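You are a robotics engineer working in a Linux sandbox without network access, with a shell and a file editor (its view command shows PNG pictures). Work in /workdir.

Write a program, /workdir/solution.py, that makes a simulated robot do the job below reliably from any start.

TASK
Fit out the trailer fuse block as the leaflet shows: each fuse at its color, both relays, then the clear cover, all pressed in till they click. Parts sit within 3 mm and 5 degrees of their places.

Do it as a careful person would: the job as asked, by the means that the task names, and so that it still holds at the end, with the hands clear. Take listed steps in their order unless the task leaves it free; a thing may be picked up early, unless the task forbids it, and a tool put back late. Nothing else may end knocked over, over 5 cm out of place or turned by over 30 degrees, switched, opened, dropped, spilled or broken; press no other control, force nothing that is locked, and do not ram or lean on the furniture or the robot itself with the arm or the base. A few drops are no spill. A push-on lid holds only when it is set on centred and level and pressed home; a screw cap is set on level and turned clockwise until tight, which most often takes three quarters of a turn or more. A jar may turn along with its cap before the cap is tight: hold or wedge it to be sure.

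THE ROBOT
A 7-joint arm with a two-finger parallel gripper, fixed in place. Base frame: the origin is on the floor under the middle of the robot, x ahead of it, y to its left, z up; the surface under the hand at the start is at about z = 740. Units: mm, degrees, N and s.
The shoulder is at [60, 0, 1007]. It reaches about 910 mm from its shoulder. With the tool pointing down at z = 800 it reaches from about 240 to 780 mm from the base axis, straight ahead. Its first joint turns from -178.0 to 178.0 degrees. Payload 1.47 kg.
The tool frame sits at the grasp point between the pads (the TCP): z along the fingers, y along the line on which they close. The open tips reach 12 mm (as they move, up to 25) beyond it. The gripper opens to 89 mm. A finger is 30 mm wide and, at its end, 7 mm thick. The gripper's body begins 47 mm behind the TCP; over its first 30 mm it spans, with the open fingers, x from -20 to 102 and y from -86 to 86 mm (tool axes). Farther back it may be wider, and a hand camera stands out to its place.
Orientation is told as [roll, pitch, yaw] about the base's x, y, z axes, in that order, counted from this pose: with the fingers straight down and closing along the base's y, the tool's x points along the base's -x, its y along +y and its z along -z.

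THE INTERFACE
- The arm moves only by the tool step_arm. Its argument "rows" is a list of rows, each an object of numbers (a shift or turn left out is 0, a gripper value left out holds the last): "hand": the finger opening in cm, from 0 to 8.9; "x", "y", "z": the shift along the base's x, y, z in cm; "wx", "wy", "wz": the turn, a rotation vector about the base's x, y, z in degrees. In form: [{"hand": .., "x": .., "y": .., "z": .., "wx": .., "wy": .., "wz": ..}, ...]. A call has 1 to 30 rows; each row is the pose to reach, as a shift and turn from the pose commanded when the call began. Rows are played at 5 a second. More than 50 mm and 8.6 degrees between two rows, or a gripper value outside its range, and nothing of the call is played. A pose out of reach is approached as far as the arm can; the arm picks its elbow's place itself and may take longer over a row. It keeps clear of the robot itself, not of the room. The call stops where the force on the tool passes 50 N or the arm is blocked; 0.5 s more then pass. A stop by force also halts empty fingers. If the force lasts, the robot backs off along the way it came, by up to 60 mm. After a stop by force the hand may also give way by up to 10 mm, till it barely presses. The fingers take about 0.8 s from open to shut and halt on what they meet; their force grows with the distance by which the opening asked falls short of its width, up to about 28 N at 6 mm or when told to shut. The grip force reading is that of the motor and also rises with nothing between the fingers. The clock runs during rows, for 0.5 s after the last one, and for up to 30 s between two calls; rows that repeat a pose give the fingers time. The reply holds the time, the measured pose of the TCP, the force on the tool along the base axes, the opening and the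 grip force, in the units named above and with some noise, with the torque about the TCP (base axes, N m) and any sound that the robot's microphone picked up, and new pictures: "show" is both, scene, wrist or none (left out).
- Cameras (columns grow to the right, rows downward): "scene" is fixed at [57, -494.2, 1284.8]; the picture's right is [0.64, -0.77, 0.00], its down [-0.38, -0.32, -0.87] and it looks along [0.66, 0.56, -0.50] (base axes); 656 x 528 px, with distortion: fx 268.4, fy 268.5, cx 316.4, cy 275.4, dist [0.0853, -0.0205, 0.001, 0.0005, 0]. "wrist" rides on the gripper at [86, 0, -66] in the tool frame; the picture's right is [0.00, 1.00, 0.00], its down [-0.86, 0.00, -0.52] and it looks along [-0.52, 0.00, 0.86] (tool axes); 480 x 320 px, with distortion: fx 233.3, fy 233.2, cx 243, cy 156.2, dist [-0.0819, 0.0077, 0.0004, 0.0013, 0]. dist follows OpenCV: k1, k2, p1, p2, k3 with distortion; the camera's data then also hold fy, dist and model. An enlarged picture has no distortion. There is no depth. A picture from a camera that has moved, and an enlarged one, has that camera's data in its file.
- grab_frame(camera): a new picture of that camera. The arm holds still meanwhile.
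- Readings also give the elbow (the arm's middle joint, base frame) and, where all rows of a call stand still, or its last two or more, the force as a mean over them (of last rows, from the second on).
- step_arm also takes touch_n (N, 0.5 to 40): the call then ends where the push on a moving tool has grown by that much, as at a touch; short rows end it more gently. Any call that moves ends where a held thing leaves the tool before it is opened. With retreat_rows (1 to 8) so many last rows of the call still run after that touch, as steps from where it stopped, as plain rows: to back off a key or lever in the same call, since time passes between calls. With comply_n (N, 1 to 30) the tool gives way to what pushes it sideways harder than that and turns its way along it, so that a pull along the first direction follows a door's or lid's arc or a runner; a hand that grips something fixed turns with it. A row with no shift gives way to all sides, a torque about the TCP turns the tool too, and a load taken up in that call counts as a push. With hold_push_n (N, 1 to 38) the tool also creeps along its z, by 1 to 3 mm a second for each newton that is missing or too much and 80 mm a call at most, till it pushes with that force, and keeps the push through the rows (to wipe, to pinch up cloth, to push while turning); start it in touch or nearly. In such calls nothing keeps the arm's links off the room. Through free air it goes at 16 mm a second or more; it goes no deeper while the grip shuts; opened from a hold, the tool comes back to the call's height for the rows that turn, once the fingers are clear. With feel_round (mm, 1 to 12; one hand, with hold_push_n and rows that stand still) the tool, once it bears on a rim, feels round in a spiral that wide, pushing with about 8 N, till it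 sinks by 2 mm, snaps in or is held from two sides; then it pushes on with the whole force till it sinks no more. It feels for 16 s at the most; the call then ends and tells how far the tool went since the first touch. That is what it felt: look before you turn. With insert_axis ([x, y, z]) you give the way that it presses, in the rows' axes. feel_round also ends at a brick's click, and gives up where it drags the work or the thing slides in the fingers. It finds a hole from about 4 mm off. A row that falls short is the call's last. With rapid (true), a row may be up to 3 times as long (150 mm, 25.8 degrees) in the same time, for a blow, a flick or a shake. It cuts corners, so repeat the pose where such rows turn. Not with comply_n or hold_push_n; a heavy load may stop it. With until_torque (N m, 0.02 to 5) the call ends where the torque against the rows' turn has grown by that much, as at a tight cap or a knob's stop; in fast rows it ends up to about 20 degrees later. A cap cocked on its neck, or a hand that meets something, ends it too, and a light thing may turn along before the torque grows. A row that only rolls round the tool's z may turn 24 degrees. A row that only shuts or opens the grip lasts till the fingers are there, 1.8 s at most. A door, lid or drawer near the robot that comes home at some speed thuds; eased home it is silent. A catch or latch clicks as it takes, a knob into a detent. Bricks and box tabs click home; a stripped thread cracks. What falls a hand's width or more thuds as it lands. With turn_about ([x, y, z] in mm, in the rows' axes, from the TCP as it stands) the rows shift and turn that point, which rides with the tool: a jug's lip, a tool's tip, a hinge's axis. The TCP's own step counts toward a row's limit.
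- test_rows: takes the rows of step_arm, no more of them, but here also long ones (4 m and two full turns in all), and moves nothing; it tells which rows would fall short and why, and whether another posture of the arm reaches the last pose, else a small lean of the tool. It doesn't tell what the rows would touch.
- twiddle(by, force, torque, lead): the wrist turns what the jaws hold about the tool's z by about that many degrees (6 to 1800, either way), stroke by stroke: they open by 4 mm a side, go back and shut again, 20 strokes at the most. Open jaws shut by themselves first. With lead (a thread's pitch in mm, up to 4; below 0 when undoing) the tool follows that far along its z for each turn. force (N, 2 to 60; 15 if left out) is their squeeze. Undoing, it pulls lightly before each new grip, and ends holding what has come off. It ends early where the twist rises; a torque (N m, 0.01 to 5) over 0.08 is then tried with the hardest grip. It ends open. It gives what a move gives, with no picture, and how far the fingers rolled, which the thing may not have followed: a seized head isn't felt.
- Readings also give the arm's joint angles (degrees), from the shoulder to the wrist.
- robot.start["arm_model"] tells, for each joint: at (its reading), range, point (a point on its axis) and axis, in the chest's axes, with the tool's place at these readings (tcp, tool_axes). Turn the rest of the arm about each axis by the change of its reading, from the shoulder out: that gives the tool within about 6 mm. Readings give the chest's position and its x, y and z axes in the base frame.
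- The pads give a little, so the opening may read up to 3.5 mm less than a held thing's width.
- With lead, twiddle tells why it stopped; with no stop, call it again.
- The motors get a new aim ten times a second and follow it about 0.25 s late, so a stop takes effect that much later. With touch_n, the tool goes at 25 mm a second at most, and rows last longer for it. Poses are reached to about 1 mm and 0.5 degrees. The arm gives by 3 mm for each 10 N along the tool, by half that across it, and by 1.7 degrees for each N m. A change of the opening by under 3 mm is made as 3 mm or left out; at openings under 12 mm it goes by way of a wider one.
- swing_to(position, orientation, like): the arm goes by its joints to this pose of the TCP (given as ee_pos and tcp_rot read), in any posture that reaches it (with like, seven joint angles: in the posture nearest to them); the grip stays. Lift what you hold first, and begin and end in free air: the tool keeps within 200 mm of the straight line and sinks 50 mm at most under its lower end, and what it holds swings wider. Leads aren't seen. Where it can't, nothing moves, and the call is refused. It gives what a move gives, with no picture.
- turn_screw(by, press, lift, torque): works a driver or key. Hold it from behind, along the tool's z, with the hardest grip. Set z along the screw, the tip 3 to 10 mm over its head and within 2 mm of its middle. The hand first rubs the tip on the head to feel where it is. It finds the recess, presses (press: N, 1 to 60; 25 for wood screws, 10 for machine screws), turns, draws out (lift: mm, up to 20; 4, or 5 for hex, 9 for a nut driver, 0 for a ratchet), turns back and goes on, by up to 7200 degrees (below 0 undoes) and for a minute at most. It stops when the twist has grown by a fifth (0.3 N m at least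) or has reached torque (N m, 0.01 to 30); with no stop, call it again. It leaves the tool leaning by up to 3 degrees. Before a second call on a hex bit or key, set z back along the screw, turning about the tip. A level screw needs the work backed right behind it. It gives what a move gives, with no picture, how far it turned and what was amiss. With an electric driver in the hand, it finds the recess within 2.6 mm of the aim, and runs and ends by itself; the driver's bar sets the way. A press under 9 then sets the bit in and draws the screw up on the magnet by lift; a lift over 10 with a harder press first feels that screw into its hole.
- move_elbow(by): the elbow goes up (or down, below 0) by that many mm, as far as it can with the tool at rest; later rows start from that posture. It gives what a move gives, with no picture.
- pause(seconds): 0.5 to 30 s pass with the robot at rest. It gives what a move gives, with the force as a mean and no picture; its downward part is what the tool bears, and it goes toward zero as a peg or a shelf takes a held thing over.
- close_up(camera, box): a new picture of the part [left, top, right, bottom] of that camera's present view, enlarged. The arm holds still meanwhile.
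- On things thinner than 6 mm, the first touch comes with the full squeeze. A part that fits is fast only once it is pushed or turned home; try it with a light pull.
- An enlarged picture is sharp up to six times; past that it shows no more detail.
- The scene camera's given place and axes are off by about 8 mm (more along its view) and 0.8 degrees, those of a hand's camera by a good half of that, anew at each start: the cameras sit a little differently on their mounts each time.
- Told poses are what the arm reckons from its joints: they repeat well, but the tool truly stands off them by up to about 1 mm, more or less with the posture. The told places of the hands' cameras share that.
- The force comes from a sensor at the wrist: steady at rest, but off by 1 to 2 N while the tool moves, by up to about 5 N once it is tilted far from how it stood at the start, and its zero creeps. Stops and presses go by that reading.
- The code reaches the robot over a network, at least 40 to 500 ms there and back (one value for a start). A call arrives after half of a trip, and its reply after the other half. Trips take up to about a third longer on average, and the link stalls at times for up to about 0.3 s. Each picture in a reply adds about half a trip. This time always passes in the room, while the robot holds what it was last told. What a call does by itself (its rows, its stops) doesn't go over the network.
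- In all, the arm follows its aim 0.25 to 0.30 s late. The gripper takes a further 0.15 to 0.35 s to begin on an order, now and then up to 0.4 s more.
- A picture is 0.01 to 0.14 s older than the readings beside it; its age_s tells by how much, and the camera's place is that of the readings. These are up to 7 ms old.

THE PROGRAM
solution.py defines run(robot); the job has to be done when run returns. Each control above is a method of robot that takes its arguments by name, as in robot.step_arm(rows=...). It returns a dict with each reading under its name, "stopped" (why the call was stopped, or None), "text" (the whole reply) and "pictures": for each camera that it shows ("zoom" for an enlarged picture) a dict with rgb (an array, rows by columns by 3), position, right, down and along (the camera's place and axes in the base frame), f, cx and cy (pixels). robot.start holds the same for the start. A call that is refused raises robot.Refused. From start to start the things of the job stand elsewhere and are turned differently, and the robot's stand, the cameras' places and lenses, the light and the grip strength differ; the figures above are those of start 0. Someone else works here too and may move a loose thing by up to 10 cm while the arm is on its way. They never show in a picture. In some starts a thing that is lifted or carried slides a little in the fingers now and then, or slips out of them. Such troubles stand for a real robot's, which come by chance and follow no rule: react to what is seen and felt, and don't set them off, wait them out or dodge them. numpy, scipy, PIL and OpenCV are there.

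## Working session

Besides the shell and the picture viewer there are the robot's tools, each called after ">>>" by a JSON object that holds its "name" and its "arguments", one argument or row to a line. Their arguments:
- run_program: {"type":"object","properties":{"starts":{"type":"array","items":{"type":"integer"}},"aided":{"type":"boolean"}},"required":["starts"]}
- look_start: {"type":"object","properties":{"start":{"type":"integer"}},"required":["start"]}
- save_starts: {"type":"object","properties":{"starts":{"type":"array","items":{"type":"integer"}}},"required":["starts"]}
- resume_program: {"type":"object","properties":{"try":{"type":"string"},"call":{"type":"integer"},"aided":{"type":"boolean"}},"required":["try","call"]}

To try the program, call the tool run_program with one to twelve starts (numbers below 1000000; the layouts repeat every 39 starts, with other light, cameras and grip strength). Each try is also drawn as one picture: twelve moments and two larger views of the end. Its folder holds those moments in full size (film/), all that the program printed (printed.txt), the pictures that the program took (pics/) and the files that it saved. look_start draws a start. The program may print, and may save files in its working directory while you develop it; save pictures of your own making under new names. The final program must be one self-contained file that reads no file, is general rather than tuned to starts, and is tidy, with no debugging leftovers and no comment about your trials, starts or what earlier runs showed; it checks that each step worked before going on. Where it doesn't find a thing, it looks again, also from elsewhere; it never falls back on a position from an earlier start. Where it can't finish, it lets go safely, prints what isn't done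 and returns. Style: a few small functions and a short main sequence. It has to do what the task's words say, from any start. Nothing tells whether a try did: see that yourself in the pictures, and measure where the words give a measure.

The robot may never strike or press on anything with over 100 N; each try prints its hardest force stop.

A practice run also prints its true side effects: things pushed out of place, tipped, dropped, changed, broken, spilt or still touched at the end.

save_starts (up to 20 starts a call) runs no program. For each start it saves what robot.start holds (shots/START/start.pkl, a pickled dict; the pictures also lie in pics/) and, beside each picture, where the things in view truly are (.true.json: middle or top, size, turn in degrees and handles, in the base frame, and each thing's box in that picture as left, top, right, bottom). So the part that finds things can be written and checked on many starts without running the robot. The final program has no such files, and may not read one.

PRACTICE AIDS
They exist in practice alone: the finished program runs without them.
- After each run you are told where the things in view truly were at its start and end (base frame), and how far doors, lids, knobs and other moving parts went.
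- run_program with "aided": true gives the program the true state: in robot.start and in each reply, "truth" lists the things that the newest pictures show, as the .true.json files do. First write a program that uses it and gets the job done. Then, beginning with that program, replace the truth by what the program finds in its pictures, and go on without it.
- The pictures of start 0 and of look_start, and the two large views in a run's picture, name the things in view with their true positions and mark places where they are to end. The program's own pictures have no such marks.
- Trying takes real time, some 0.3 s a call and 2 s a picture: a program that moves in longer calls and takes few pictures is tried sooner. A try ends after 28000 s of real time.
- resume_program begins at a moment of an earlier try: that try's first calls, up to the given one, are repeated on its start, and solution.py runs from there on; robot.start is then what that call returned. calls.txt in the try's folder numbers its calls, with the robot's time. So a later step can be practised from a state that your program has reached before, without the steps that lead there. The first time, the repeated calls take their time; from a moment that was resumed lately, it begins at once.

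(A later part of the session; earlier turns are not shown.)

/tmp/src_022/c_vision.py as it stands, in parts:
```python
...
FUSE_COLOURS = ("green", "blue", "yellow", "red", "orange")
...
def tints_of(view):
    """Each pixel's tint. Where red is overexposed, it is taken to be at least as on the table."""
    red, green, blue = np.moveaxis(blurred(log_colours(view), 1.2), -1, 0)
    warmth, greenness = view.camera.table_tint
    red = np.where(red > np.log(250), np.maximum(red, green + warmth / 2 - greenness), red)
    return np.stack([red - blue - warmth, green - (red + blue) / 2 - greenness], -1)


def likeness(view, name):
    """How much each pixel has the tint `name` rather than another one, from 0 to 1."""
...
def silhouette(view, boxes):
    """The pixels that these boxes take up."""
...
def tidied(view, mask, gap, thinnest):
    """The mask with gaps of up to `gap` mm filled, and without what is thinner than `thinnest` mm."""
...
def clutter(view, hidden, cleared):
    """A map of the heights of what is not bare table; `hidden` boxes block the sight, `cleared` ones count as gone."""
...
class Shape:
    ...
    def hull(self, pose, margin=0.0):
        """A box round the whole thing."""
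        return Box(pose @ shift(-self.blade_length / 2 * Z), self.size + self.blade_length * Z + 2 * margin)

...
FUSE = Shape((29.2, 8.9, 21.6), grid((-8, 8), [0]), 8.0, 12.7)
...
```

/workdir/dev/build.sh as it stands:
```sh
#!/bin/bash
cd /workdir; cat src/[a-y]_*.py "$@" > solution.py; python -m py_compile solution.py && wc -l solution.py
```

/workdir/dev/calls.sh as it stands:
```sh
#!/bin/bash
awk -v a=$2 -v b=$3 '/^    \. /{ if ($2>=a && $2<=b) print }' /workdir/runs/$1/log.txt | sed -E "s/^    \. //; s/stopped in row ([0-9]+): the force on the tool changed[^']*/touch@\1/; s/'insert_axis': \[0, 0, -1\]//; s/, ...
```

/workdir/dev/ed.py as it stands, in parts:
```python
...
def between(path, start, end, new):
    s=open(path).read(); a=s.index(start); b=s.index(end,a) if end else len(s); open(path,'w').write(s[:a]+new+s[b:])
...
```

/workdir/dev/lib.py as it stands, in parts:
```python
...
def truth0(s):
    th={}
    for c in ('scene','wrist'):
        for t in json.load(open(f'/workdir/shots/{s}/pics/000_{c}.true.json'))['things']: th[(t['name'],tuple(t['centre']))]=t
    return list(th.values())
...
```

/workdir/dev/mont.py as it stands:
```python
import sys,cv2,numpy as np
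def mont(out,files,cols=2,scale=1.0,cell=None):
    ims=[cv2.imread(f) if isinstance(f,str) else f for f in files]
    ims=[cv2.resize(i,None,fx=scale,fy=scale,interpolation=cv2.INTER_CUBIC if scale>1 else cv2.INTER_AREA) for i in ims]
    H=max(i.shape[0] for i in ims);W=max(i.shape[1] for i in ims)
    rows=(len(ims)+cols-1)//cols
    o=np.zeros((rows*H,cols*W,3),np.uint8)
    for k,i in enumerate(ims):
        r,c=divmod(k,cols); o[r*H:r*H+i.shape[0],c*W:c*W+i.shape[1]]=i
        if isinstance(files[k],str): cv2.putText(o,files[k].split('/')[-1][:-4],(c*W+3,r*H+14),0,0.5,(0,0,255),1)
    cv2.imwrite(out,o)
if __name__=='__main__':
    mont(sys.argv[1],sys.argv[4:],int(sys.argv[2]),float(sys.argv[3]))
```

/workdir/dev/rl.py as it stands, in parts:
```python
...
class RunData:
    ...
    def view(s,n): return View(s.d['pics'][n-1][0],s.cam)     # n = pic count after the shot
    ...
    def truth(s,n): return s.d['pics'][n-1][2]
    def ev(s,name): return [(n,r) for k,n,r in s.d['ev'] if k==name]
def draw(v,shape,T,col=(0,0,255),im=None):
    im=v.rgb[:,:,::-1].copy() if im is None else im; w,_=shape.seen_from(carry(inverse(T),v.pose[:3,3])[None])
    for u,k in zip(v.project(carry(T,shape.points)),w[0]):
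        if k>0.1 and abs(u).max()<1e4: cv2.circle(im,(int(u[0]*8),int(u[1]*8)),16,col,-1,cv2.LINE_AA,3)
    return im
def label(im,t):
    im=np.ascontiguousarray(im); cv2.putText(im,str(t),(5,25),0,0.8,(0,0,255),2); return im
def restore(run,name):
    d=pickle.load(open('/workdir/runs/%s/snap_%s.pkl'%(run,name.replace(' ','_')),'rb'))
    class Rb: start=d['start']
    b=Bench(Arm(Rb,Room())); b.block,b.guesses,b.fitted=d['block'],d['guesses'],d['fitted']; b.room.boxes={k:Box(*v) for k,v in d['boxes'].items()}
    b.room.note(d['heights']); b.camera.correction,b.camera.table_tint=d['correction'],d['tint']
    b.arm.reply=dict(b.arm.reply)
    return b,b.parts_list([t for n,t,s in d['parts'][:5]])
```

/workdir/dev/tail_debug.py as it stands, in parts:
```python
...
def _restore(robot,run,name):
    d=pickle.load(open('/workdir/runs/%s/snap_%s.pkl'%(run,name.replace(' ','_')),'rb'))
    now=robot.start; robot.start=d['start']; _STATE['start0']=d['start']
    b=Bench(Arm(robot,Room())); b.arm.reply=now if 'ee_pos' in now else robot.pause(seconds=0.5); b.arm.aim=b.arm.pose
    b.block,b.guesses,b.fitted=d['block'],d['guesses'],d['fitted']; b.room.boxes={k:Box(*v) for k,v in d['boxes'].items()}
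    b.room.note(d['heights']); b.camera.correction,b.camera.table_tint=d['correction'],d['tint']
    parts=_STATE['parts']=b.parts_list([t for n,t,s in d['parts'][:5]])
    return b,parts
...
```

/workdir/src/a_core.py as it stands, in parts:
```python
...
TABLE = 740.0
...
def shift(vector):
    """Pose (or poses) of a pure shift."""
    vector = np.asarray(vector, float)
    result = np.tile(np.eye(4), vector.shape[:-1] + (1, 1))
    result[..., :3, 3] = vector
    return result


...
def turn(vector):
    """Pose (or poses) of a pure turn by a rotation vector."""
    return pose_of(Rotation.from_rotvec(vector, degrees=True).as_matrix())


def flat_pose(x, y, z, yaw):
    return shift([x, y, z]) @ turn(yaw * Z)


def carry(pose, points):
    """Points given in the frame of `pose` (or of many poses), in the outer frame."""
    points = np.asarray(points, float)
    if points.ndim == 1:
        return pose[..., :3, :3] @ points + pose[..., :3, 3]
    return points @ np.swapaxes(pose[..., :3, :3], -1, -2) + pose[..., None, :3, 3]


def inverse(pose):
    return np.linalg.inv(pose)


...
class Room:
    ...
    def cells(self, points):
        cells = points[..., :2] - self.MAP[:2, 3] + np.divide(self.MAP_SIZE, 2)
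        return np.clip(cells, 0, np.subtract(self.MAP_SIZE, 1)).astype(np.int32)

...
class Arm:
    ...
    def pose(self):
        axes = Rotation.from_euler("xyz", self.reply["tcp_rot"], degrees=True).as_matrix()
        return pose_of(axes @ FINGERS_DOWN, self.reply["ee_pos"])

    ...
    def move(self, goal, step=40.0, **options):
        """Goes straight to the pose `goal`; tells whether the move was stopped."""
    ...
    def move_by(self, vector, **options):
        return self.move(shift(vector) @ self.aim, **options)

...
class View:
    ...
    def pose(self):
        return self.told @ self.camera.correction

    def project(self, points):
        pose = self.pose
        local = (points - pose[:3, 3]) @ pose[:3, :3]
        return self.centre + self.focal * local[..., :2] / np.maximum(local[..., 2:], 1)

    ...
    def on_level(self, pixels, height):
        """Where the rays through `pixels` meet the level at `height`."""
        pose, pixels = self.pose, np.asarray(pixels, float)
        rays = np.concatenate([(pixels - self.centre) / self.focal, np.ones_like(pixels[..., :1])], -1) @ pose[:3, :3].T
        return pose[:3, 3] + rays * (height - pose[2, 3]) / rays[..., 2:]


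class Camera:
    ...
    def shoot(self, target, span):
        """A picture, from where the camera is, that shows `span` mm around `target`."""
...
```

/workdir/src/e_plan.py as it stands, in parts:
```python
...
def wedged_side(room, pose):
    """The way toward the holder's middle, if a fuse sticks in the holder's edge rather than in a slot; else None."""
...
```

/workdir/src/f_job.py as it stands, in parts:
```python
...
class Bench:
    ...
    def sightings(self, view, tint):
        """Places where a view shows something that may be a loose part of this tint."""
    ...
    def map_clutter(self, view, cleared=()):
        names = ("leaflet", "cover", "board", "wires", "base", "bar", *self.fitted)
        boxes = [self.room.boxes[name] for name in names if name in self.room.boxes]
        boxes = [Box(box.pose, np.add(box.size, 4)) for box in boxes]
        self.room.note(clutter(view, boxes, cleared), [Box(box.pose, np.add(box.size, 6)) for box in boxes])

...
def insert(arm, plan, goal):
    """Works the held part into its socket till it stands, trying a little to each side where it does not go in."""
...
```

```bash
cd /workdir && cat dev/tail_debug.py dev/rl.py dev/lg.sh dev/ed.py dev/lib.py; ls runs | tail -20; ls runs/028_start18 runs/028_start18/pics | head -70
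```

```text
# ---- debug harness
import pickle, functools, time as _time, traceback
_LOG=open('log.txt','w'); _PICS=[]; _STATE={}
def _fmt(x):
    if isinstance(x,np.ndarray):
        if x.shape==(4,4): return 'P(%s r%s)'%(x[:3,3].round(1).tolist(),turn_between(np.eye(4),x).round(0).astype(int).tolist())
        return str(x.round(1).tolist()) if x.size<10 else 'arr%s'%(x.shape,)
    if isinstance(x,(float,np.floating)): return '%.2f'%x
    if isinstance(x,(tuple,list)): return '('+', '.join(_fmt(y) for y in x[:4])+')'
    if isinstance(x,Part): return x.name
    if isinstance(x,Transfer): return 'T(grasp %s z%s w%.0f o%.0f goal %s q%s q%s)'%(carry(x.grasp,25*Z).round(1).tolist(),x.grasp[:3,2].round(2).tolist(),x.widths[0]+4,x.opening,_fmt(x.goal),x.pick_posture.round().astype(int).tolist(),x.place_posture.round().astype(int).tolist())
    if isinstance(x,(str,int,bool,type(None))): return str(x)
    return ''
def _say(*a): print(*a,file=_LOG,flush=True)
def _trace(owner,name,args=True):
    f=owner[name] if isinstance(owner,dict) else getattr(owner,name)
    @functools.wraps(f)
    def g(*a,**k):
        t=_time.process_time()
        try: r=f(*a,**k)
        except Setback as e: _say(name,'!!',e); raise
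        _say(name,*[_fmt(x) for x in a if args and _fmt(x)],'->',_fmt(r),'[pic %d call %d cpu %.1f]'%(len(_PICS),_STATE['n'],_time.process_time()-t)); _STATE.setdefault('ev',[]).append((name,len(_PICS),r if name in('fit_part','fit_cover','check_place','seen_in_hand') else None)); return r
    if isinstance(owner,dict): owner[name]=g
    else: setattr(owner,name,g)
for _n in 'match_block calibrate fit_leaflet fit_part fit_cover plan_transfer plan_slide plan_pry pick_up'.split(): _trace(globals(),_n,False)
for _n in 'touch_down check_place insert lay press_home slide_out pry_out lay_out put_down install'.split(): _trace(globals(),_n)
_trace(Bench,'inspect')
class _Robot:
    def __init__(s,r): s._r=r; s.start=r.start; s.Refused=r.Refused; _STATE['n']=0
    def __getattr__(s,n):
        f=getattr(s._r,n)
        def g(**k):
            _STATE['n']+=1
            try: r=f(**k)
            except s.Refused as e: _say('REFUSED',n,np.round(k.get('like',[])).tolist(),e); raise
            if n=='close_up': _PICS.append((r['pictures']['zoom'],_STATE['bench'].arm.pose,r.get('truth')))
            else:
                ex=[l[:110] for l in r['text'].split('\n') if l.split(':')[0] not in('time','ee_pos','tcp_rot','contact_force','wrist_torque','grip_width','finger_force','joint angles','elbow','chest position','chest axes',"joints allow a turn about the tool's z of",'stops so far','mean force')]
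                _say('    .',_STATE['n'],n[:5],{a:b for a,b in k.items() if a not in('rows','position','orientation','like')} or '',r['time'],r['ee_pos'],r['tcp_rot'],'F',r['contact_force'],'w',r['grip_width'],np.round(r['joint angles']).astype(int).tolist(),ex or '')
            return r
        return g
_init=Bench.__init__
def _binit(s,*a): _STATE['bench']=s; _init(s,*a)
Bench.__init__=_binit
def _snapshot(b,name):
    pickle.dump(dict(block=b.block,guesses=b.guesses,fitted=b.fitted,boxes={k:(v.pose,v.size) for k,v in b.room.boxes.items()},heights=b.room.heights,
        correction=b.camera.correction,tint=b.camera.table_tint,start={k:v for k,v in _STATE.setdefault('start0',b.arm.robot.start).items()},aim=b.arm.aim,time=b.arm.reply['time'],
        parts=[(p.name,p.tint,p.seat) for p in _STATE.get('parts',[])]),open('snap_%s.pkl'%name.replace(' ','_'),'wb'))
    _say('SNAP',name,'time',b.arm.reply['time'])
def _restore(robot,run,name):
    d=pickle.load(open('/workdir/runs/%s/snap_%s.pkl'%(run,name.replace(' ','_')),'rb'))
    now=robot.start; robot.start=d['start']; _STATE['start0']=d['start']
    b=Bench(Arm(robot,Room())); b.arm.reply=now if 'ee_pos' in now else robot.pause(seconds=0.5); b.arm.aim=b.arm.pose
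    b.block,b.guesses,b.fitted=d['block'],d['guesses'],d['fitted']; b.room.boxes={k:Box(*v) for k,v in d['boxes'].items()}
    b.room.note(d['heights']); b.camera.correction,b.camera.table_tint=d['correction'],d['tint']
    parts=_STATE['parts']=b.parts_list([t for n,t,s in d['parts'][:5]])
    return b,parts
_inst=install
def install(b,p): _snapshot(b,p.name); return _inst(b,p)
_gb=Bench.get_bearings
def _gb2(s,*a):
    _STATE['parts']=_gb(s,*a); return _STATE['parts']
Bench.get_bearings=_gb2
_run=run
def run(robot):
    try: globals().get('_experiment',_run)(_Robot(robot))
    finally:
        if 'truth' in robot.start and not globals().get('_experiment'):
            b=_STATE['bench']
            try:
                b.camera.look(b.block[:3,3]+40*Z,330*Z,500); th=_PICS[-1][2]; th=th['things'] if isinstance(th,dict) else th
                _say('END',' '.join('%s:%s,t%s'%(t['name'][:6].strip(),carry(inverse(b.block),t['centre']).round().astype(int).tolist(),t['tilt']) for t in th if norm((t['centre']-b.block[:3,3])[:2])<115))
            except Setback: pass
        b=_STATE['bench']
        pickle.dump(dict(pics=_PICS,block=b.block,correction=b.camera.correction,tint=b.camera.table_tint,ev=_STATE.get('ev'),heights=b.room.heights,boxes={k:(v.pose,v.size) for k,v in b.room.boxes.items()}),open('data.pkl','wb'))
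from lib import *
class RunData:
    def __init__(s,run):
        s.d=d=pickle.load(open(f'/workdir/runs/{run}/data.pkl','rb'))
        class C: correction=d['correction']; table_tint=d['tint']
        s.cam=C; s.block=d['block']
    def view(s,n): return View(s.d['pics'][n-1][0],s.cam)     # n = pic count after the shot
    def tool(s,n): return s.d['pics'][n-1][1]
    def truth(s,n): return s.d['pics'][n-1][2]
    def ev(s,name): return [(n,r) for k,n,r in s.d['ev'] if k==name]
def draw(v,shape,T,col=(0,0,255),im=None):
    im=v.rgb[:,:,::-1].copy() if im is None else im; w,_=shape.seen_from(carry(inverse(T),v.pose[:3,3])[None])
    for u,k in zip(v.project(carry(T,shape.points)),w[0]):
        if k>0.1 and abs(u).max()<1e4: cv2.circle(im,(int(u[0]*8),int(u[1]*8)),16,col,-1,cv2.LINE_AA,3)
    return im
def label(im,t):
    im=np.ascontiguousarray(im); cv2.putText(im,str(t),(5,25),0,0.8,(0,0,255),2); return im
def restore(run,name):
    d=pickle.load(open('/workdir/runs/%s/snap_%s.pkl'%(run,name.replace(' ','_')),'rb'))
    class Rb: start=d['start']
    b=Bench(Arm(Rb,Room())); b.block,b.guesses,b.fitted=d['block'],d['guesses'],d['fitted']; b.room.boxes={k:Box(*v) for k,v in d['boxes'].items()}
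    b.room.note(d['heights']); b.camera.correction,b.camera.table_tint=d['correction'],d['tint']
    b.arm.reply=dict(b.arm.reply)
    return b,b.parts_list([t for n,t,s in d['parts'][:5]])
#!/bin/bash
# lg.sh run [from [to]] : events only, compact
awk -v a="${2:-^}" -v b="${3:-zzzz}" '$0~a{f=1} f&&$0~b{print;exit} f' /workdir/runs/$1/log.txt | grep -v -E '^    \.|^(seen_in|fit_part|match_b|carry_over|SNAP)' | sed -E 's/ cpu [0-9.]+\]/]/; s/T\(grasp.*-> None/ok/; s/ goal P\([^)]*\)//; s/^(touch_down|check_place [a-z0-9 ]*) P\([^)]*\)/\1/; s/\[pic /[p/; s/ call / c/; s/\.0([],])/\1/g; s/, /,/g' | cut -c1-${W:-170}
def sub(path, old, new, count=1):
    s=open(path).read(); assert s.count(old)>=1, (path, old[:60]); open(path,'w').write(s.replace(old,new) if count==0 else s.replace(old,new,count))
def between(path, start, end, new):
    s=open(path).read(); a=s.index(start); b=s.index(end,a) if end else len(s); open(path,'w').write(s[:a]+new+s[b:])
A,B,C,D,E,F=['/workdir/src/'+n+'.py' for n in 'a_core b_block c_vision d_find e_plan f_job'.split()]; T='/workdir/dev/tail_debug.py'
import sys,pickle,time,json,glob,os
sys.path.insert(0,'/workdir/dev')
from mont import mont
for _f in sorted(glob.glob('/workdir/src/[a-y]_*.py')): exec(compile(open(_f).read(),_f,'exec'))
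class Cam: correction=np.eye(4)
def start_view(s,cam='scene'):
    p=dict(pickle.load(open(f'/workdir/shots/{s}/start.pkl','rb'))['pictures'][cam])
    K=np.array([[p['f'],0,p['cx']],[0,p['fy'],p['cy']],[0,0,1]])
    p['rgb']=cv2.undistort(p['rgb'],K,np.array(p['dist'])); return View(p,Cam)
def truth0(s):
    th={}
    for c in ('scene','wrist'):
        for t in json.load(open(f'/workdir/shots/{s}/pics/000_{c}.true.json'))['things']: th[(t['name'],tuple(t['centre']))]=t
    return list(th.values())
def yaw_of(T): return np.degrees(np.arctan2(T[1,0],T[0,0]))
018_start5
018_start6
018_start7
018_start8
019_start3
020_start3
021_start3
022_start26
022_start6
022_start7
022_start8
023_start3
024_start3
025_start3
026_start3
027_start6
028_start18
028_start23
028_start3
028_start30
runs/028_start18:
calls.txt
data.pkl
film
film.png
log.txt
pics
printed.txt
snap_blue_fuse.pkl
snap_green_fuse.pkl
snap_red_fuse.pkl
snap_yellow_fuse.pkl
solution.py

runs/028_start18/pics:
000_scene.json
000_scene.png
000_wrist.json
000_wrist.png
010_zoom.json
010_zoom.png
014_zoom.json
014_zoom.png
019_zoom.json
019_zoom.png
022_zoom.json
022_zoom.png
027_zoom.json
027_zoom.png
032_zoom.json
032_zoom.png
036_zoom.json
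036_zoom.png
042_zoom.json
042_zoom.png
047_zoom.json
047_zoom.png
050_zoom.json
050_zoom.png
054_zoom.json
054_zoom.png
059_zoom.json
059_zoom.png
062_zoom.json
062_zoom.png
066_zoom.json
066_zoom.png
067_zoom.json
067_zoom.png
072_zoom.json
072_zoom.png
078_zoom.json
078_zoom.png
088_zoom.json
088_zoom.png
130_zoom.json
130_zoom.png
131_zoom.json
131_zoom.png
137_zoom.json
137_zoom.png
142_zoom.json
142_zoom.png
153_zoom.json
153_zoom.png
190_zoom.json
190_zoom.png
191_zoom.json
191_zoom.png
195_zoom.json
```

```bash
cd /workdir && cat dev/mont.py; cat > /tmp/a.py <<'E'
import sys; sys.path.insert(0,'/workdir/dev')
from rl import *
r=RunData('028_start18')
ims=[]
for n in (29,36):
    v=r.view(n); p=v.project(np.array([559,135,775.])).astype(int); print(p,v.rgb.shape,v.focal,v.pose[:3,3])
    x,y=p; crop=lambda a:cv2.resize(a[y-60:y+60,x-80:x+80],None,fx=4,fy=4,interpolation=cv2.INTER_NEAREST)
    like=likeness(v,'red')
    ims+= [crop(v.rgb[:,:,::-1]), crop(cv2.cvtColor((like*255).astype(np.uint8),cv2.COLOR_GRAY2BGR))]
    m=tidied(v,like>0.5,10,5); print(m.sum(), (like>0.5)[y-60:y+60,x-80:x+80].sum())
    print(tints_of(v)[y-3:y+4,x].round(2))
cv2.imwrite('/workdir/pics/m.png',np.vstack([np.hstack(ims[:2]),np.hstack(ims[2:])]))
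E
python /tmp/a.py
```

```text
import sys,cv2,numpy as np
def mont(out,files,cols=2,scale=1.0,cell=None):
    ims=[cv2.imread(f) if isinstance(f,str) else f for f in files]
    ims=[cv2.resize(i,None,fx=scale,fy=scale,interpolation=cv2.INTER_CUBIC if scale>1 else cv2.INTER_AREA) for i in ims]
    H=max(i.shape[0] for i in ims);W=max(i.shape[1] for i in ims)
    rows=(len(ims)+cols-1)//cols
    o=np.zeros((rows*H,cols*W,3),np.uint8)
    for k,i in enumerate(ims):
        r,c=divmod(k,cols); o[r*H:r*H+i.shape[0],c*W:c*W+i.shape[1]]=i
        if isinstance(files[k],str): cv2.putText(o,files[k].split('/')[-1][:-4],(c*W+3,r*H+14),0,0.5,(0,0,255),1)
    cv2.imwrite(out,o)
if __name__=='__main__':
    mont(sys.argv[1],sys.argv[4:],int(sys.argv[2]),float(sys.argv[3]))
[245 160] (320, 480, 3) 360.6 [ 553.697893    139.4714428  1075.05705804]
318 317
[[ 0.06 -0.12]
 [ 0.06 -0.11]
 [ 0.05 -0.11]
 [ 0.06 -0.11]
 [ 0.09 -0.12]
 [ 0.11 -0.13]
 [ 0.12 -0.14]]
[246 159] (320, 480, 3) 360.6 [ 553.87568478  140.05886333 1075.4555915 ]
320 320
[[ 0.09 -0.13]
 [ 0.06 -0.12]
 [ 0.06 -0.11]
 [ 0.06 -0.11]
 [ 0.07 -0.12]
 [ 0.1  -0.13]
 [ 0.12 -0.13]]
```

View /workdir/pics/m.png

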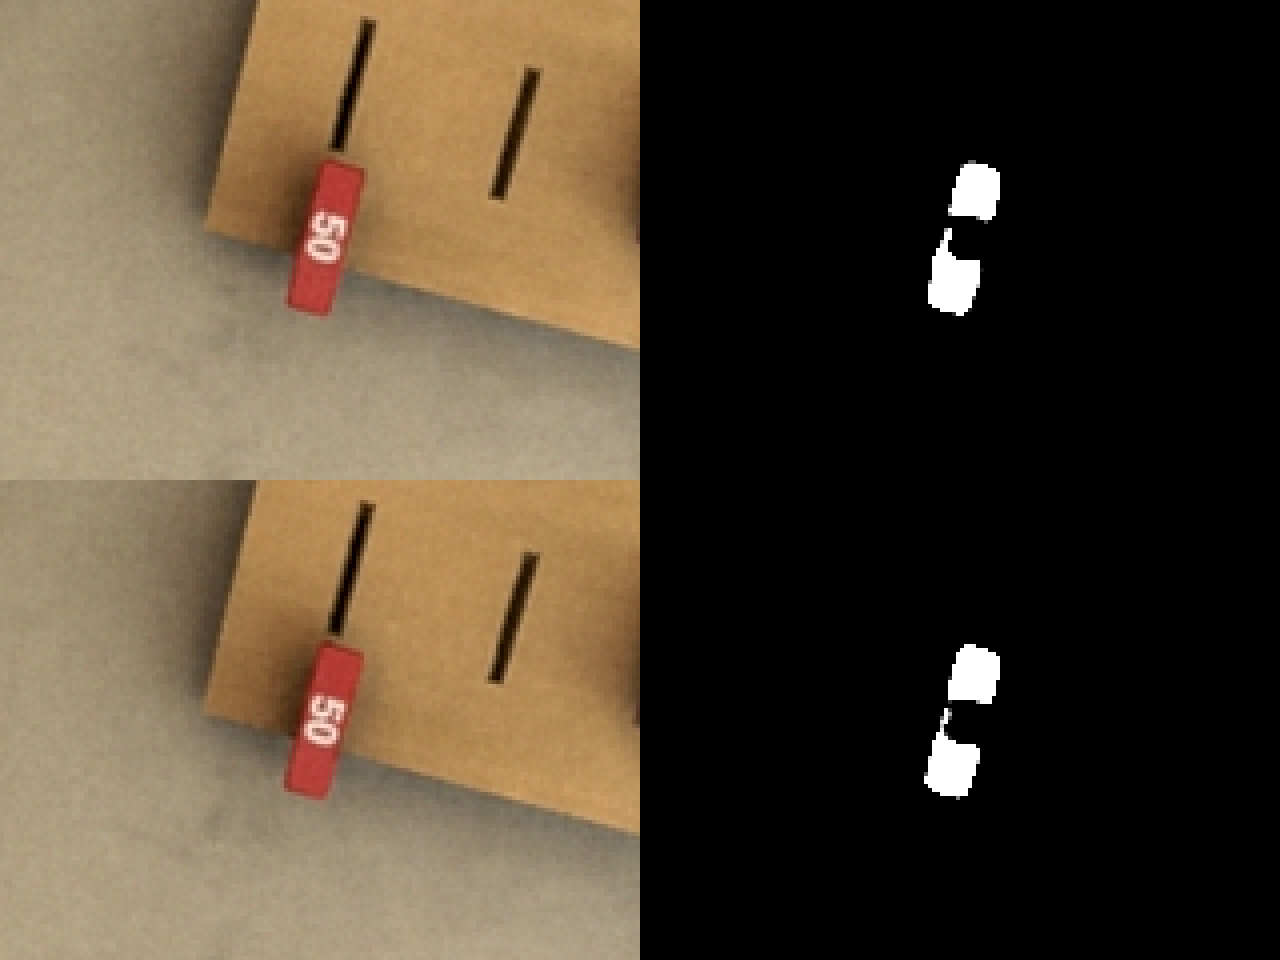

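```bash
cd /workdir && python - <<'E'
import sys; sys.path.insert(0,'dev'); from ed import *
between(C,'def tidied(','def clutter(','''def disc(view, width):
    """A round brush that is `width` mm wide on the table."""
    side = int(width * view.focal / (view.pose[2, 3] - TABLE)) | 1
    return cv2.getStructuringElement(cv2.MORPH_ELLIPSE, (side, side))


def tidied(view, mask, gap, thinnest):
    """The mask with gaps of up to `gap` mm filled, and without what is thinner than `thinnest` mm."""
    closed = cv2.morphologyEx(mask.astype(np.uint8), cv2.MORPH_CLOSE, disc(view, gap))
    return cv2.morphologyEx(closed, cv2.MORPH_OPEN, disc(view, thinnest))


def blobs(view, name, height, widths, areas, hidden=()):
    """Middles of the patches of a tint whose area lies within `areas`, laid onto the level at `height`.

    The pieces of a fuse that its print cuts in two count as one patch.
    """
    mask = tidied(view, (likeness(view, name) > 0.5) & ~silhouette(view, hidden), *widths)
    count, patches = cv2.connectedComponents(cv2.dilate(mask, disc(view, 1.4 * widths[0] * (name in FUSE_COLOURS))))
    middles = []
    for patch in range(1, count):
        outline = view.on_level(cv2.convexHull(cv2.findNonZero(mask * (patches == patch)))[:, 0], height)
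        moments = cv2.moments(outline[:, :2].astype(np.float32))
        if areas[0] < moments["m00"] < areas[1]:
            middles.append(np.array([moments["m10"] / moments["m00"], moments["m01"] / moments["m00"], height]))
    return middles


''')
E
cat > /tmp/a.py <<'E'
import sys; sys.path.insert(0,'/workdir/dev')
from rl import *
r=RunData('028_start18'); b,parts=restore('028_start18','red fuse')
for n in (29,36,43):
    v=r.view(n); v.camera=b.camera; print(n,b.sightings(v,'red'))
r=RunData('028_start23'); b,parts=restore('028_start23','yellow fuse')
evs=r.ev('fit_part'); 
pose=[x for n,x in evs if n==31][0][0]; print(pose.round(2))
ims=[]
for n in (28,29,30,31):
    v=r.view(n); v.camera=b.camera; ims.append(label(cv2.resize(draw(v,FUSE,pose),(480,320)),n))
v=r.view(28); v.camera=b.camera
b.map_clutter(v,[FUSE.hull(pose,2)])
c=b.room.cells(pose[:3,3]); h=b.room.heights[c[0]-80:c[0]+80,c[1]-120:c[1]+120]
ims.append(cv2.resize(cv2.cvtColor(h*5,cv2.COLOR_GRAY2BGR)[::-1,::-1],(480,320),interpolation=0))
print(wedged_side(b.room,pose))
mont('/workdir/pics/m.png',ims,3)
print([ (t['name'],t['centre'],t.get('yaw'),t.get('tilt')) for t in (r.truth(28)['things'] if isinstance(r.truth(28),dict) else r.truth(28))])
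E
python /tmp/a.py; dev/lg.sh 028_start23 'SNAP yellow' | head -30
```

```text
29 [array([559.55110828, 135.09712823, 755.        ])]
36 [array([560.03348395, 134.83787219, 755.        ])]
43 [array([559.33772706, 135.17725135, 755.        ])]
[[ 1.0000e+00 -2.0000e-02 -0.0000e+00  5.9736e+02]
 [ 2.0000e-02  1.0000e+00 -0.0000e+00  3.2119e+02]
 [ 0.0000e+00  0.0000e+00  1.0000e+00  7.7191e+02]
 [ 0.0000e+00  0.0000e+00  0.0000e+00  1.0000e+00]]
None
[('red fuse', [417.0, 391.0, 744.0], -132.0, 90), ('yellow fuse', [598.0, 321.0, 765.0], -89.0, 0), ('green fuse', [580.0, 52.0, 786.0], 90.0, 0), ('orange fuse', [398.0, 213.0, 744.0], -112.0, 90), ('blue fuse', [581.0, 28.0, 786.0], -90.0, 0), ('relay', [432.0, -177.0, 752.0], -40.0, 90), ('relay', [617.0, -355.0, 752.0], -120.0, 90), ('fuse block cover', [729.0, -354.0, 765.0], -102.0, 0), ('purple fuse', [597.0, 253.0, 765.0], -89.0, 0), ('fuse holder', [597.0, 236.0, 750.0], -89.0, 0), ('leaflet', [845.0, 11.0, 873.0], -82.0, 0)]
inspect yellow fuse [601,323.4,755] -> P([597.4,321.2,771.9] r[0,0,1]) [p31 c183]
plan_transfer -> T(grasp [0.3,-0,-7.7] z[0.03,0,-1] w9 o21 q[31,36,0,88,-1,55,31] q[1,14,0,116,0,47,0]) [p31 c183]
check_place yellow fuse -> P([597.4,321.2,771.9] r[0,0,1]) [p32 c187]
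touch_down 0 3 -> -0.51 [p32 c190]
pick_up -> P([0.1,0,17] r[-180,0,-3]) [p32 c191]
touch_down 0 4 -> 37.01 [p32 c199]
touch_down 0 4 -> 36.91 [p32 c202]
touch_down 0 4 -> 37.11 [p32 c205]
touch_down 0 4 -> 36.91 [p32 c208]
touch_down 0 4 -> 37.01 [p32 c211]
insert !! it does not go in
touch_down 10 3 -> 30.41 [p32 c216]
put_down yellow fuse P([597.4,321.2,771.9] r[0,0,1]) P([0.1,0,17] r[-180,0,-3]) -> 30.41 [p32 c216]
inspect yellow fuse [449.3,-69.4,765] -> P([439.2,-66.1,771.3] r[0,0,144]) [p36 c231]
plan_transfer -> T(grasp [0.3,-0,-7.7] z[0.03,-0,-1] w9 o21 q[-11,-3,1,143,1,42,25] q[1,17,0,111,0,53,0]) [p36 c231]
check_place yellow fuse -> P([439.2,-66.1,771.3] r[0,0,144]) [p37 c238]
touch_down 0 3 -> 0.00 [p37 c241]
pick_up -> P([-0.1,0,17.5] r[0,-178,0]) [p37 c242]
touch_down 0 4 -> 36.50 [p37 c247]
touch_down 0 4 -> 36.40 [p37 c250]
touch_down 0 4 -> 36.30 [p37 c253]
touch_down 0 4 -> 36.20 [p37 c256]
touch_down 0 4 -> 36.20 [p37 c259]
insert !! it does not go in
touch_down 10 3 -> 8.10 [p37 c269]
put_down yellow fuse P([439.2,-66.1,771.3] r[0,0,144]) P([-0.1,0,17.5] r[0,-178,0]) -> 8.10 [p37 c269]
inspect yellow fuse [369.6,-279.5,765] -> P([369.5,-280,771.5] r[0,0,145]) [p41 c286]
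plan_transfer -> T(grasp [-0.3,0,-7.7] z[-0.03,0,-1] w9 o21 q[-42,0,0,140,0,38,-7] q[1,14,0,116,0,47,0]) [p41 c286]
check_place yellow fuse -> P([369.5,-280,771.5] r[0,0,145]) [p42 c290]
touch_down 0 3 -> -0.43 [p42 c293]
```

View /workdir/pics/m.png

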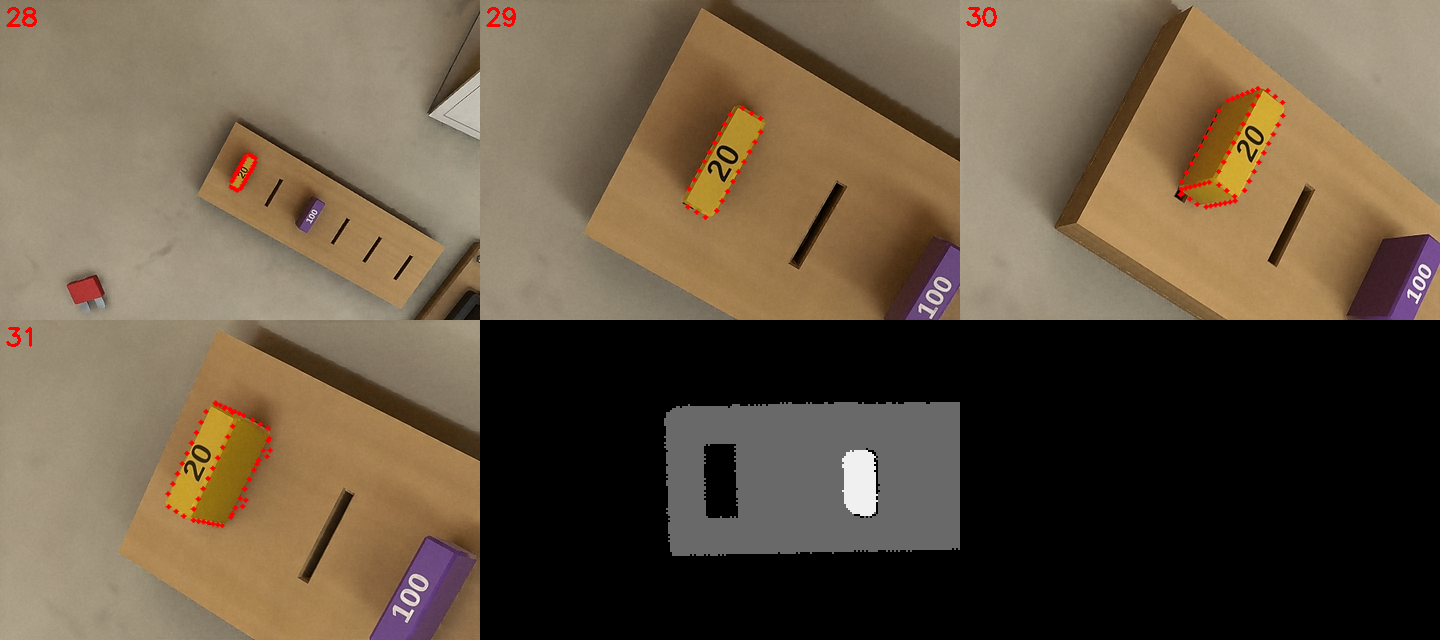

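```bash
cd /workdir && dev/calls.sh 028_start23 186 216 | cut -c1-200; ls runs/028_start23/film; cat runs/028_start23/printed.txt | tail -20
```

```text
186  289.6 [596.5,321.2,844.4] [0.0,1.9,-179.0] F [0.2,0.1,-0.1] w 20.9  
188  290.8 [596.5,321.2,844.4] [0.0,1.9,-179.0] F [0.2,0.2,0.0] w 20.9  
189 {touch_n: 6} 293.4 [596.8,321.2,799.5] [0.0,1.9,-178.9] F [0.3,0.0,-0.1] w 20.9  
190 {touch_n: 3} 295.6 [596.7,321.4,788.7] [0.0,1.9,-179.0] F [0.3,0.3,0.1] w 20.9  
191  297.5 [596.7,321.3,788.9] [0.0,1.9,-179.0] F [0.3,0.0,0.2] w 9.2  
192 {touch_n: 30} 300.5 [596.8,321.2,844.2] [-0.2,1.9,-179.0] F [0.2,-0.2,-1.9] w 8.8  
193 swing  302.6 [636.8,246.7,876.9] [1.5,6.5,172.0] F [0.3,0.0,-1.7] w 8.8  
194 swing  303.4 [652.0,199.9,895.0] [1.2,8.5,172.2] F [0.5,0.0,-1.8] w 8.8  
195 swing  304.4 [648.9,170.5,897.7] [0.5,8.9,177.9] F [0.2,0.0,-2.1] w 8.8  
196 swing  305.4 [626.3,105.5,887.5] [0.6,6.8,-177.3] F [0.3,0.1,-1.9] w 8.8  
197 swing  307.1 [579.1,6.1,868.4] [-0.1,2.0,180.0] F [0.3,0.1,-1.6] w 8.8  
198  308.9 [578.6,5.1,868.4] [-0.1,2.0,179.9] F [0.1,0.0,-1.7] w 8.8  
199 {touch_n: 7} 310.6 [579.2,4.8,851.0] [0.0,2.0,180.0] F [0.1,0.1,-1.8] w 9.2  [touch@6]
200  311.6 [578.8,4.9,855.9] [0.0,2.0,180.0] F [0.3,0.0,-1.9] w 9.2  
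201  312.6 [581.1,5.1,856.1] [0.0,2.0,180.0] F [0.1,0.1,-1.9] w 9.2  
202 {touch_n: 7} 313.9 [582.5,5.2,850.9] [0.0,2.0,180.0] F [0.4,0.2,-1.9] w 9.2  [touch@4]
203  314.9 [581.6,4.1,856.3] [0.0,2.0,180.0] F [0.2,-0.1,-1.7] w 9.2  
204  315.9 [575.3,4.5,856.7] [0.0,2.0,180.0] F [0.2,0.0,-1.8] w 9.2  
205 {touch_n: 7} 317.2 [575.8,5.1,851.1] [0.0,2.0,180.0] F [0.2,-0.1,-1.7] w 9.2  [touch@4]
206  318.2 [576.0,4.8,855.6] [0.0,2.0,180.0] F [0.3,0.1,-1.8] w 9.2  
207  319.1 [584.6,4.9,855.7] [0.0,2.0,180.0] F [0.0,-0.1,-1.8] w 9.2  
208 {touch_n: 7} 320.4 [584.8,5.1,850.9] [0.0,2.0,180.0] F [0.3,-0.1,-1.7] w 9.2  [touch@4]
209  321.4 [584.4,4.4,856.0] [0.0,2.0,180.0] F [0.3,0.0,-1.9] w 9.2  
210  322.4 [572.2,5.1,855.8] [0.0,2.0,180.0] F [0.3,0.1,-1.8] w 9.2  
211 {touch_n: 7} 323.7 [573.1,5.0,851.0] [-0.1,2.1,180.0] F [0.0,-0.1,-0.1] w 9.2  [touch@4]
212  324.7 [571.8,4.5,855.6] [0.0,2.0,180.0] F [0.1,-0.1,-2.0] w 9.2  
213  326.0 [571.9,4.5,855.7] [0.0,2.0,180.0] F [0.1,0.0,-1.9] w 9.2  
214  327.2 [572.3,4.6,870.1] [0.0,2.0,180.0] F [-0.1,-0.3,-1.9] w 9.2  
215 swing  328.6 [448.4,-69.2,835.8] [0.1,2.1,160.8] F [0.1,0.0,-1.7] w 9.2  
216 {touch_n: 6} 330.6 [448.7,-69.0,810.9] [0.6,2.2,160.9] F [0.2,-0.1,-0.7] w 8.8  [touch@7]
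00_0s.png
01_35s.png
02_74s.png
03_120s.png
04_168s.png
05_234s.png
06_326s.png
07_452s.png
08_594s.png
09_739s.png
10_864s.png
11_970s.png
yellow fuse: it does not go in
yellow fuse: it does not go in
yellow fuse: it does not go in
yellow fuse: it does not go in
yellow fuse: it does not go in
yellow fuse: it does not go in
yellow fuse: it does not go in
yellow fuse: stopped in row 6: the held thing left the tool; the commanded pose is now the measured one
yellow fuse: it does not go in
yellow fuse: it does not go in
Not done: yellow fuse, red fuse, orange fuse, relay 1, relay 2, cover
```

View /workdir/runs/028_start23/film.png

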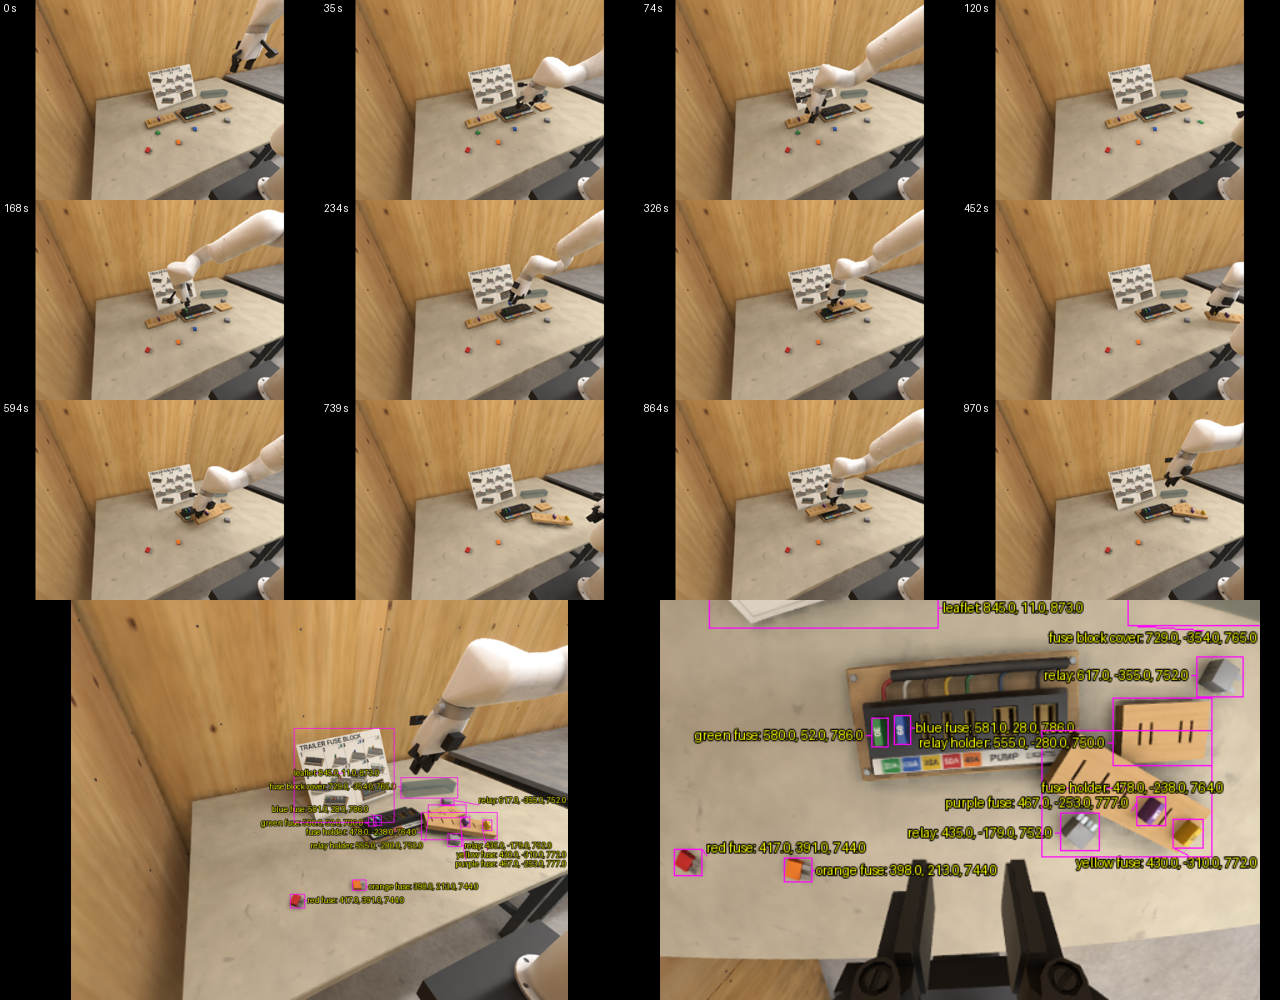

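```bash
cd /workdir && cat > /tmp/a.py <<'E'
import sys; sys.path.insert(0,'/workdir/dev')
from rl import *
for s in range(39):
    th=truth0(s)
    hs={t['name']:t for t in th if 'holder' in t['name']}
    out=[]
    for t in th:
        if ('fuse' in t['name'] or t['name']=='relay') and 'holder' not in t['name'] and 'cover' not in t['name'] and t['centre'][2]>755:
            h=hs.get('relay holder' if t['name']=='relay' else 'fuse holder')
            if h is None: out.append((t['name'],t['centre'])); continue
            H=flat_pose(*h['centre'],h['yaw']); l=carry(inverse(H),t['centre'])
            out.append('%s %s yaw%d t%s'%(t['name'][:6],l.round(1).tolist(),(t['yaw']-h['yaw']+90)%180-90,t['tilt']))
    if len(out)>1 or (out and 'purple' not in str(out[0])): print(s,out)
E
python /tmp/a.py; grep -n "pick_up" runs/022_start7/log.txt | head; cat dev/exp3.py
```

```text
3 ['blue f [15.5, 40.5, 15.0] yaw0 t0', 'purple [-17.1, 0.5, 15.0] yaw0 t0']
4 [('relay', [505.0, -506.0, 768.0]), 'purple [-18.0, 0.0, 15.0] yaw0 t0']
7 ['green  [17.0, 0.0, 15.0] yaw0 t0', 'purple [-18.0, 0.0, 15.0] yaw0 t0']
10 ['relay [-91.0, 72.0, 7.0] yaw-5 t105']
11 ['orange [52.6, 0.2, 15.0] yaw0 t0', 'purple [-17.3, 0.3, 15.0] yaw0 t0']
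16 [('orange fuse', [592.0, 332.0, 765.0])]
17 ['green  [17.0, 0.0, 15.0] yaw0 t0', 'purple [-18.0, 0.0, 15.0] yaw0 t0']
18 ['red fu [-85.0, -31.0, 15.0] yaw0 t0', 'purple [-18.0, 0.0, 15.0] yaw0 t0']
23 [('yellow fuse', [598.0, 321.0, 765.0])]
26 [('relay', [396.0, -209.0, 768.0]), 'purple [-18.0, 0.0, 15.0] yaw0 t0']
29 ['green  [17.3, -0.3, 15.0] yaw0 t0', 'purple [-17.3, 0.3, 15.0] yaw0 t0']
30 [('relay', [501.0, -441.0, 756.0]), 'purple [-18.0, 0.0, 15.0] yaw0 t0']
31 ['orange [52.0, -0.0, 15.0] yaw0 t0', ('relay', [365.0, -196.0, 768.0]), 'purple [-18.0, 0.0, 15.0] yaw0 t0']
36 ['red fu [-87.6, 0.9, 15.0] yaw0 t0', 'blue f [87.5, 0.1, 15.0] yaw0 t0', 'purple [-18.1, 0.1, 15.0] yaw0 t0']
77:pick_up -> P([-0.2, 0.0, 22.6] r[0, -178, 0]) [pic 18 call 82 cpu 0.1]
139:pick_up !! the fingers stand 0 mm apart
170:pick_up -> P([0.3, 0.0, 23.3] r[-71, 71, -68]) [pic 29 call 160 cpu 0.1]
210:pick_up -> P([-9.9, 0.0, 27.1] r[-114, -114, 24]) [pic 34 call 196 cpu 0.2]
268:pick_up -> P([-0.8, 0.0, 23.7] r[-68, 68, -70]) [pic 39 call 243 cpu 0.2]
307:pick_up -> P([-9.9, 0.0, 27.0] r[114, -114, -24]) [pic 44 call 278 cpu 0.1]
369:pick_up -> P([-0.2, 0.0, 24.3] r[-71, -71, 68]) [pic 49 call 329 cpu 0.5]
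418:pick_up -> P([-9.0, 0.0, 28.3] r[-112, -112, 28]) [pic 54 call 374 cpu 0.5]
489:pick_up -> P([5.5, 0.0, 26.0] r[-55, -55, 77]) [pic 59 call 434 cpu 0.4]
532:pick_up -> P([-8.8, 0.0, 28.3] r[-112, -112, 28]) [pic 64 call 473 cpu 0.5]

def _experiment(robot):
    b,parts=_restore(robot,'022_start6','cover')
    b.guesses['cover'][0]=np.array([940,150,765.])
    install(b,parts[-1])
```

```bash
cd /workdir && dev/calls.sh 022_start7 79 88 | cut -c1-160; echo; dev/lg.sh 022_start26 | grep -n -A4 "inspect relay" | head -30; grep -n "z 3" /dev/null; grep -E "torque" runs/028_start23/calls.txt | head -3; sed -n 190,194p runs/028_start23/calls.txt | cut -c1-300; cat dev/ex.sh
```

```text
79  118.9 [542.2,82.7,848.2] [-0.1,-2.0,179.8] F [-0.2,0.0,0.2] w 21.2  
80 {touch_n: 6} 121.8 [542.4,82.5,802.9] [-0.1,-2.0,179.8] F [-0.2,0.0,0.4] w 21.2  
81 {touch_n: 3} 124.3 [542.3,82.3,793.3] [-0.1,-2.0,179.8] F [-0.6,0.1,0.6] w 21.2  
82  126.5 [542.4,82.3,793.4] [-0.1,-2.0,179.8] F [-0.4,0.2,0.5] w 8.8  
83 {touch_n: 30} 129.8 [541.9,82.2,847.9] [-0.1,-2.0,179.8] F [-0.2,0.4,0.4] w 8.8  
84 swing  132.1 [532.5,-98.5,874.6] [0.0,-2.0,179.8] F [-0.5,0.2,-0.2] w 8.8  
85  134.2 [533.1,-99.5,874.6] [0.0,-2.0,179.8] F [-0.3,0.4,0.0] w 8.8  
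86 {touch_n: 7} 137.2 [532.8,-99.9,829.5] [0.0,-2.0,179.8] F [0.0,0.4,0.5] w 8.8  
87 {touch_n: 4} 139.1 [532.4,-99.0,825.0] [0.0,-2.0,179.8] F [0.0,0.6,0.5] w 8.8  [touch@5]
88 {hold_push_n: 10,comply_n: 1.5,} 142.0 [532.9,-99.3,823.1] [0.0,-1.6,179.8] F [-1.8,0.9,10.0] w 8.8  

172:inspect relay 1 [390.2,-198,755] -> P([396.6,-209.3,771.7] r[0,0,-8]) [p95 c645]
173-plan_transfer -> T(grasp [0.3,0,-2.8] z[0.03,0,-1] w24 o36 q[-32,-4,0,144,1,39,-25] q[-16,8,0,123,1,47,-16]) [p95 c645]
174-check_place relay 1 -> P([396.6,-209.3,771.7] r[0,0,-8]) [p96 c649]
175-touch_down 0 3 -> -0.04 [p96 c652]
176-pick_up -> P([-0.7,0,22.3] r[180,0,3]) [p96 c653]
--
183:inspect relay 2 [421.1,-378.9,755] -> P([421.6,-380.1,752] r[89,-18,-18]) [p100 c690]
184-plan_transfer -> T(grasp [-0,2.6,-5.2] z[0,-0.41,-0.91] w30 o42 q[-70,61,4,63,40,107,-140] q[-20,10,9,124,-35,47,-76]) [p100 c690]
185-check_place relay 2 -> P([420.8,-380.7,752] r[89,-18,-18]) [p101 c695]
186-touch_down 4.18 3 -> -1.32 [p101 c698]
187-pick_up -> P([-4.2,0,21.1] r[-114,-114,24]) [p101 c700]
188:inspect relay 2 [421,-380.5,765] -> P([421.8,-380.4,752] r[89,-18,-18]) [p105 c718]
189-plan_transfer -> T(grasp [-0,2.6,-5.2] z[0,-0.41,-0.91] w30 o42 q[-70,61,4,63,40,106,-140] q[-20,10,9,124,-35,47,-76]) [p105 c718]
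190-check_place relay 2 -> P([421.3,-380.9,752] r[89,-17,-17]) [p106 c723]
191-touch_down 4.18 3 -> -1.32 [p106 c726]
192-pick_up -> P([-4.1,0,21.5] r[-114,-114,24]) [p106 c728]
190 295.6 s step_arm
191 297.5 s step_arm
192 300.5 s step_arm
193 302.6 s swing_to
194 303.4 s swing_to
#!/bin/bash
grep -v swing /workdir/runs/$1/log.txt | sed -E "s/, 'insert_axis.*\]\} /} /; s/\[-?[0-9]+(, -?[0-9]+){6}\]//; s/\.0([],)])/\1/g; s/, /,/g; s/'//g; s/^ *\. //; s/step_ //" | cut -c1-${W:-150}
```

```bash
cd /workdir && cat > dev/exp4.py <<'E'

def _experiment(robot):
    b,parts=_restore(robot,'028_start23','yellow fuse')
    arm=b.arm
    def rd(t):
        r=robot.pause(seconds=0.5); print(t,r['ee_pos'],r['tcp_rot'],r['contact_force'],r['wrist_torque'],r['grip_width'])
    rd('start')
    p0=arm.aim.copy()
    for k in range(4):
        arm.move_by(1.5*Z,step=0.5); rd('up%d'%k)
    pivot=carry(arm.aim,29*Z)
    base=arm.aim.copy()
    for a in (-2,-4,-6,-3,0,3,6,0):
        arm.move(shift(pivot)@turn(a*X)@shift(-pivot)@base,step=0.5); rd('roll%d'%a)
    for k in range(6):
        arm.move_by(2*Z,step=0.5); rd('up%d'%k)
    b.camera.shoot(pivot,200)
E
dev/build.sh dev/tail_debug.py dev/exp4.py
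```

```text
1464 solution.py
```

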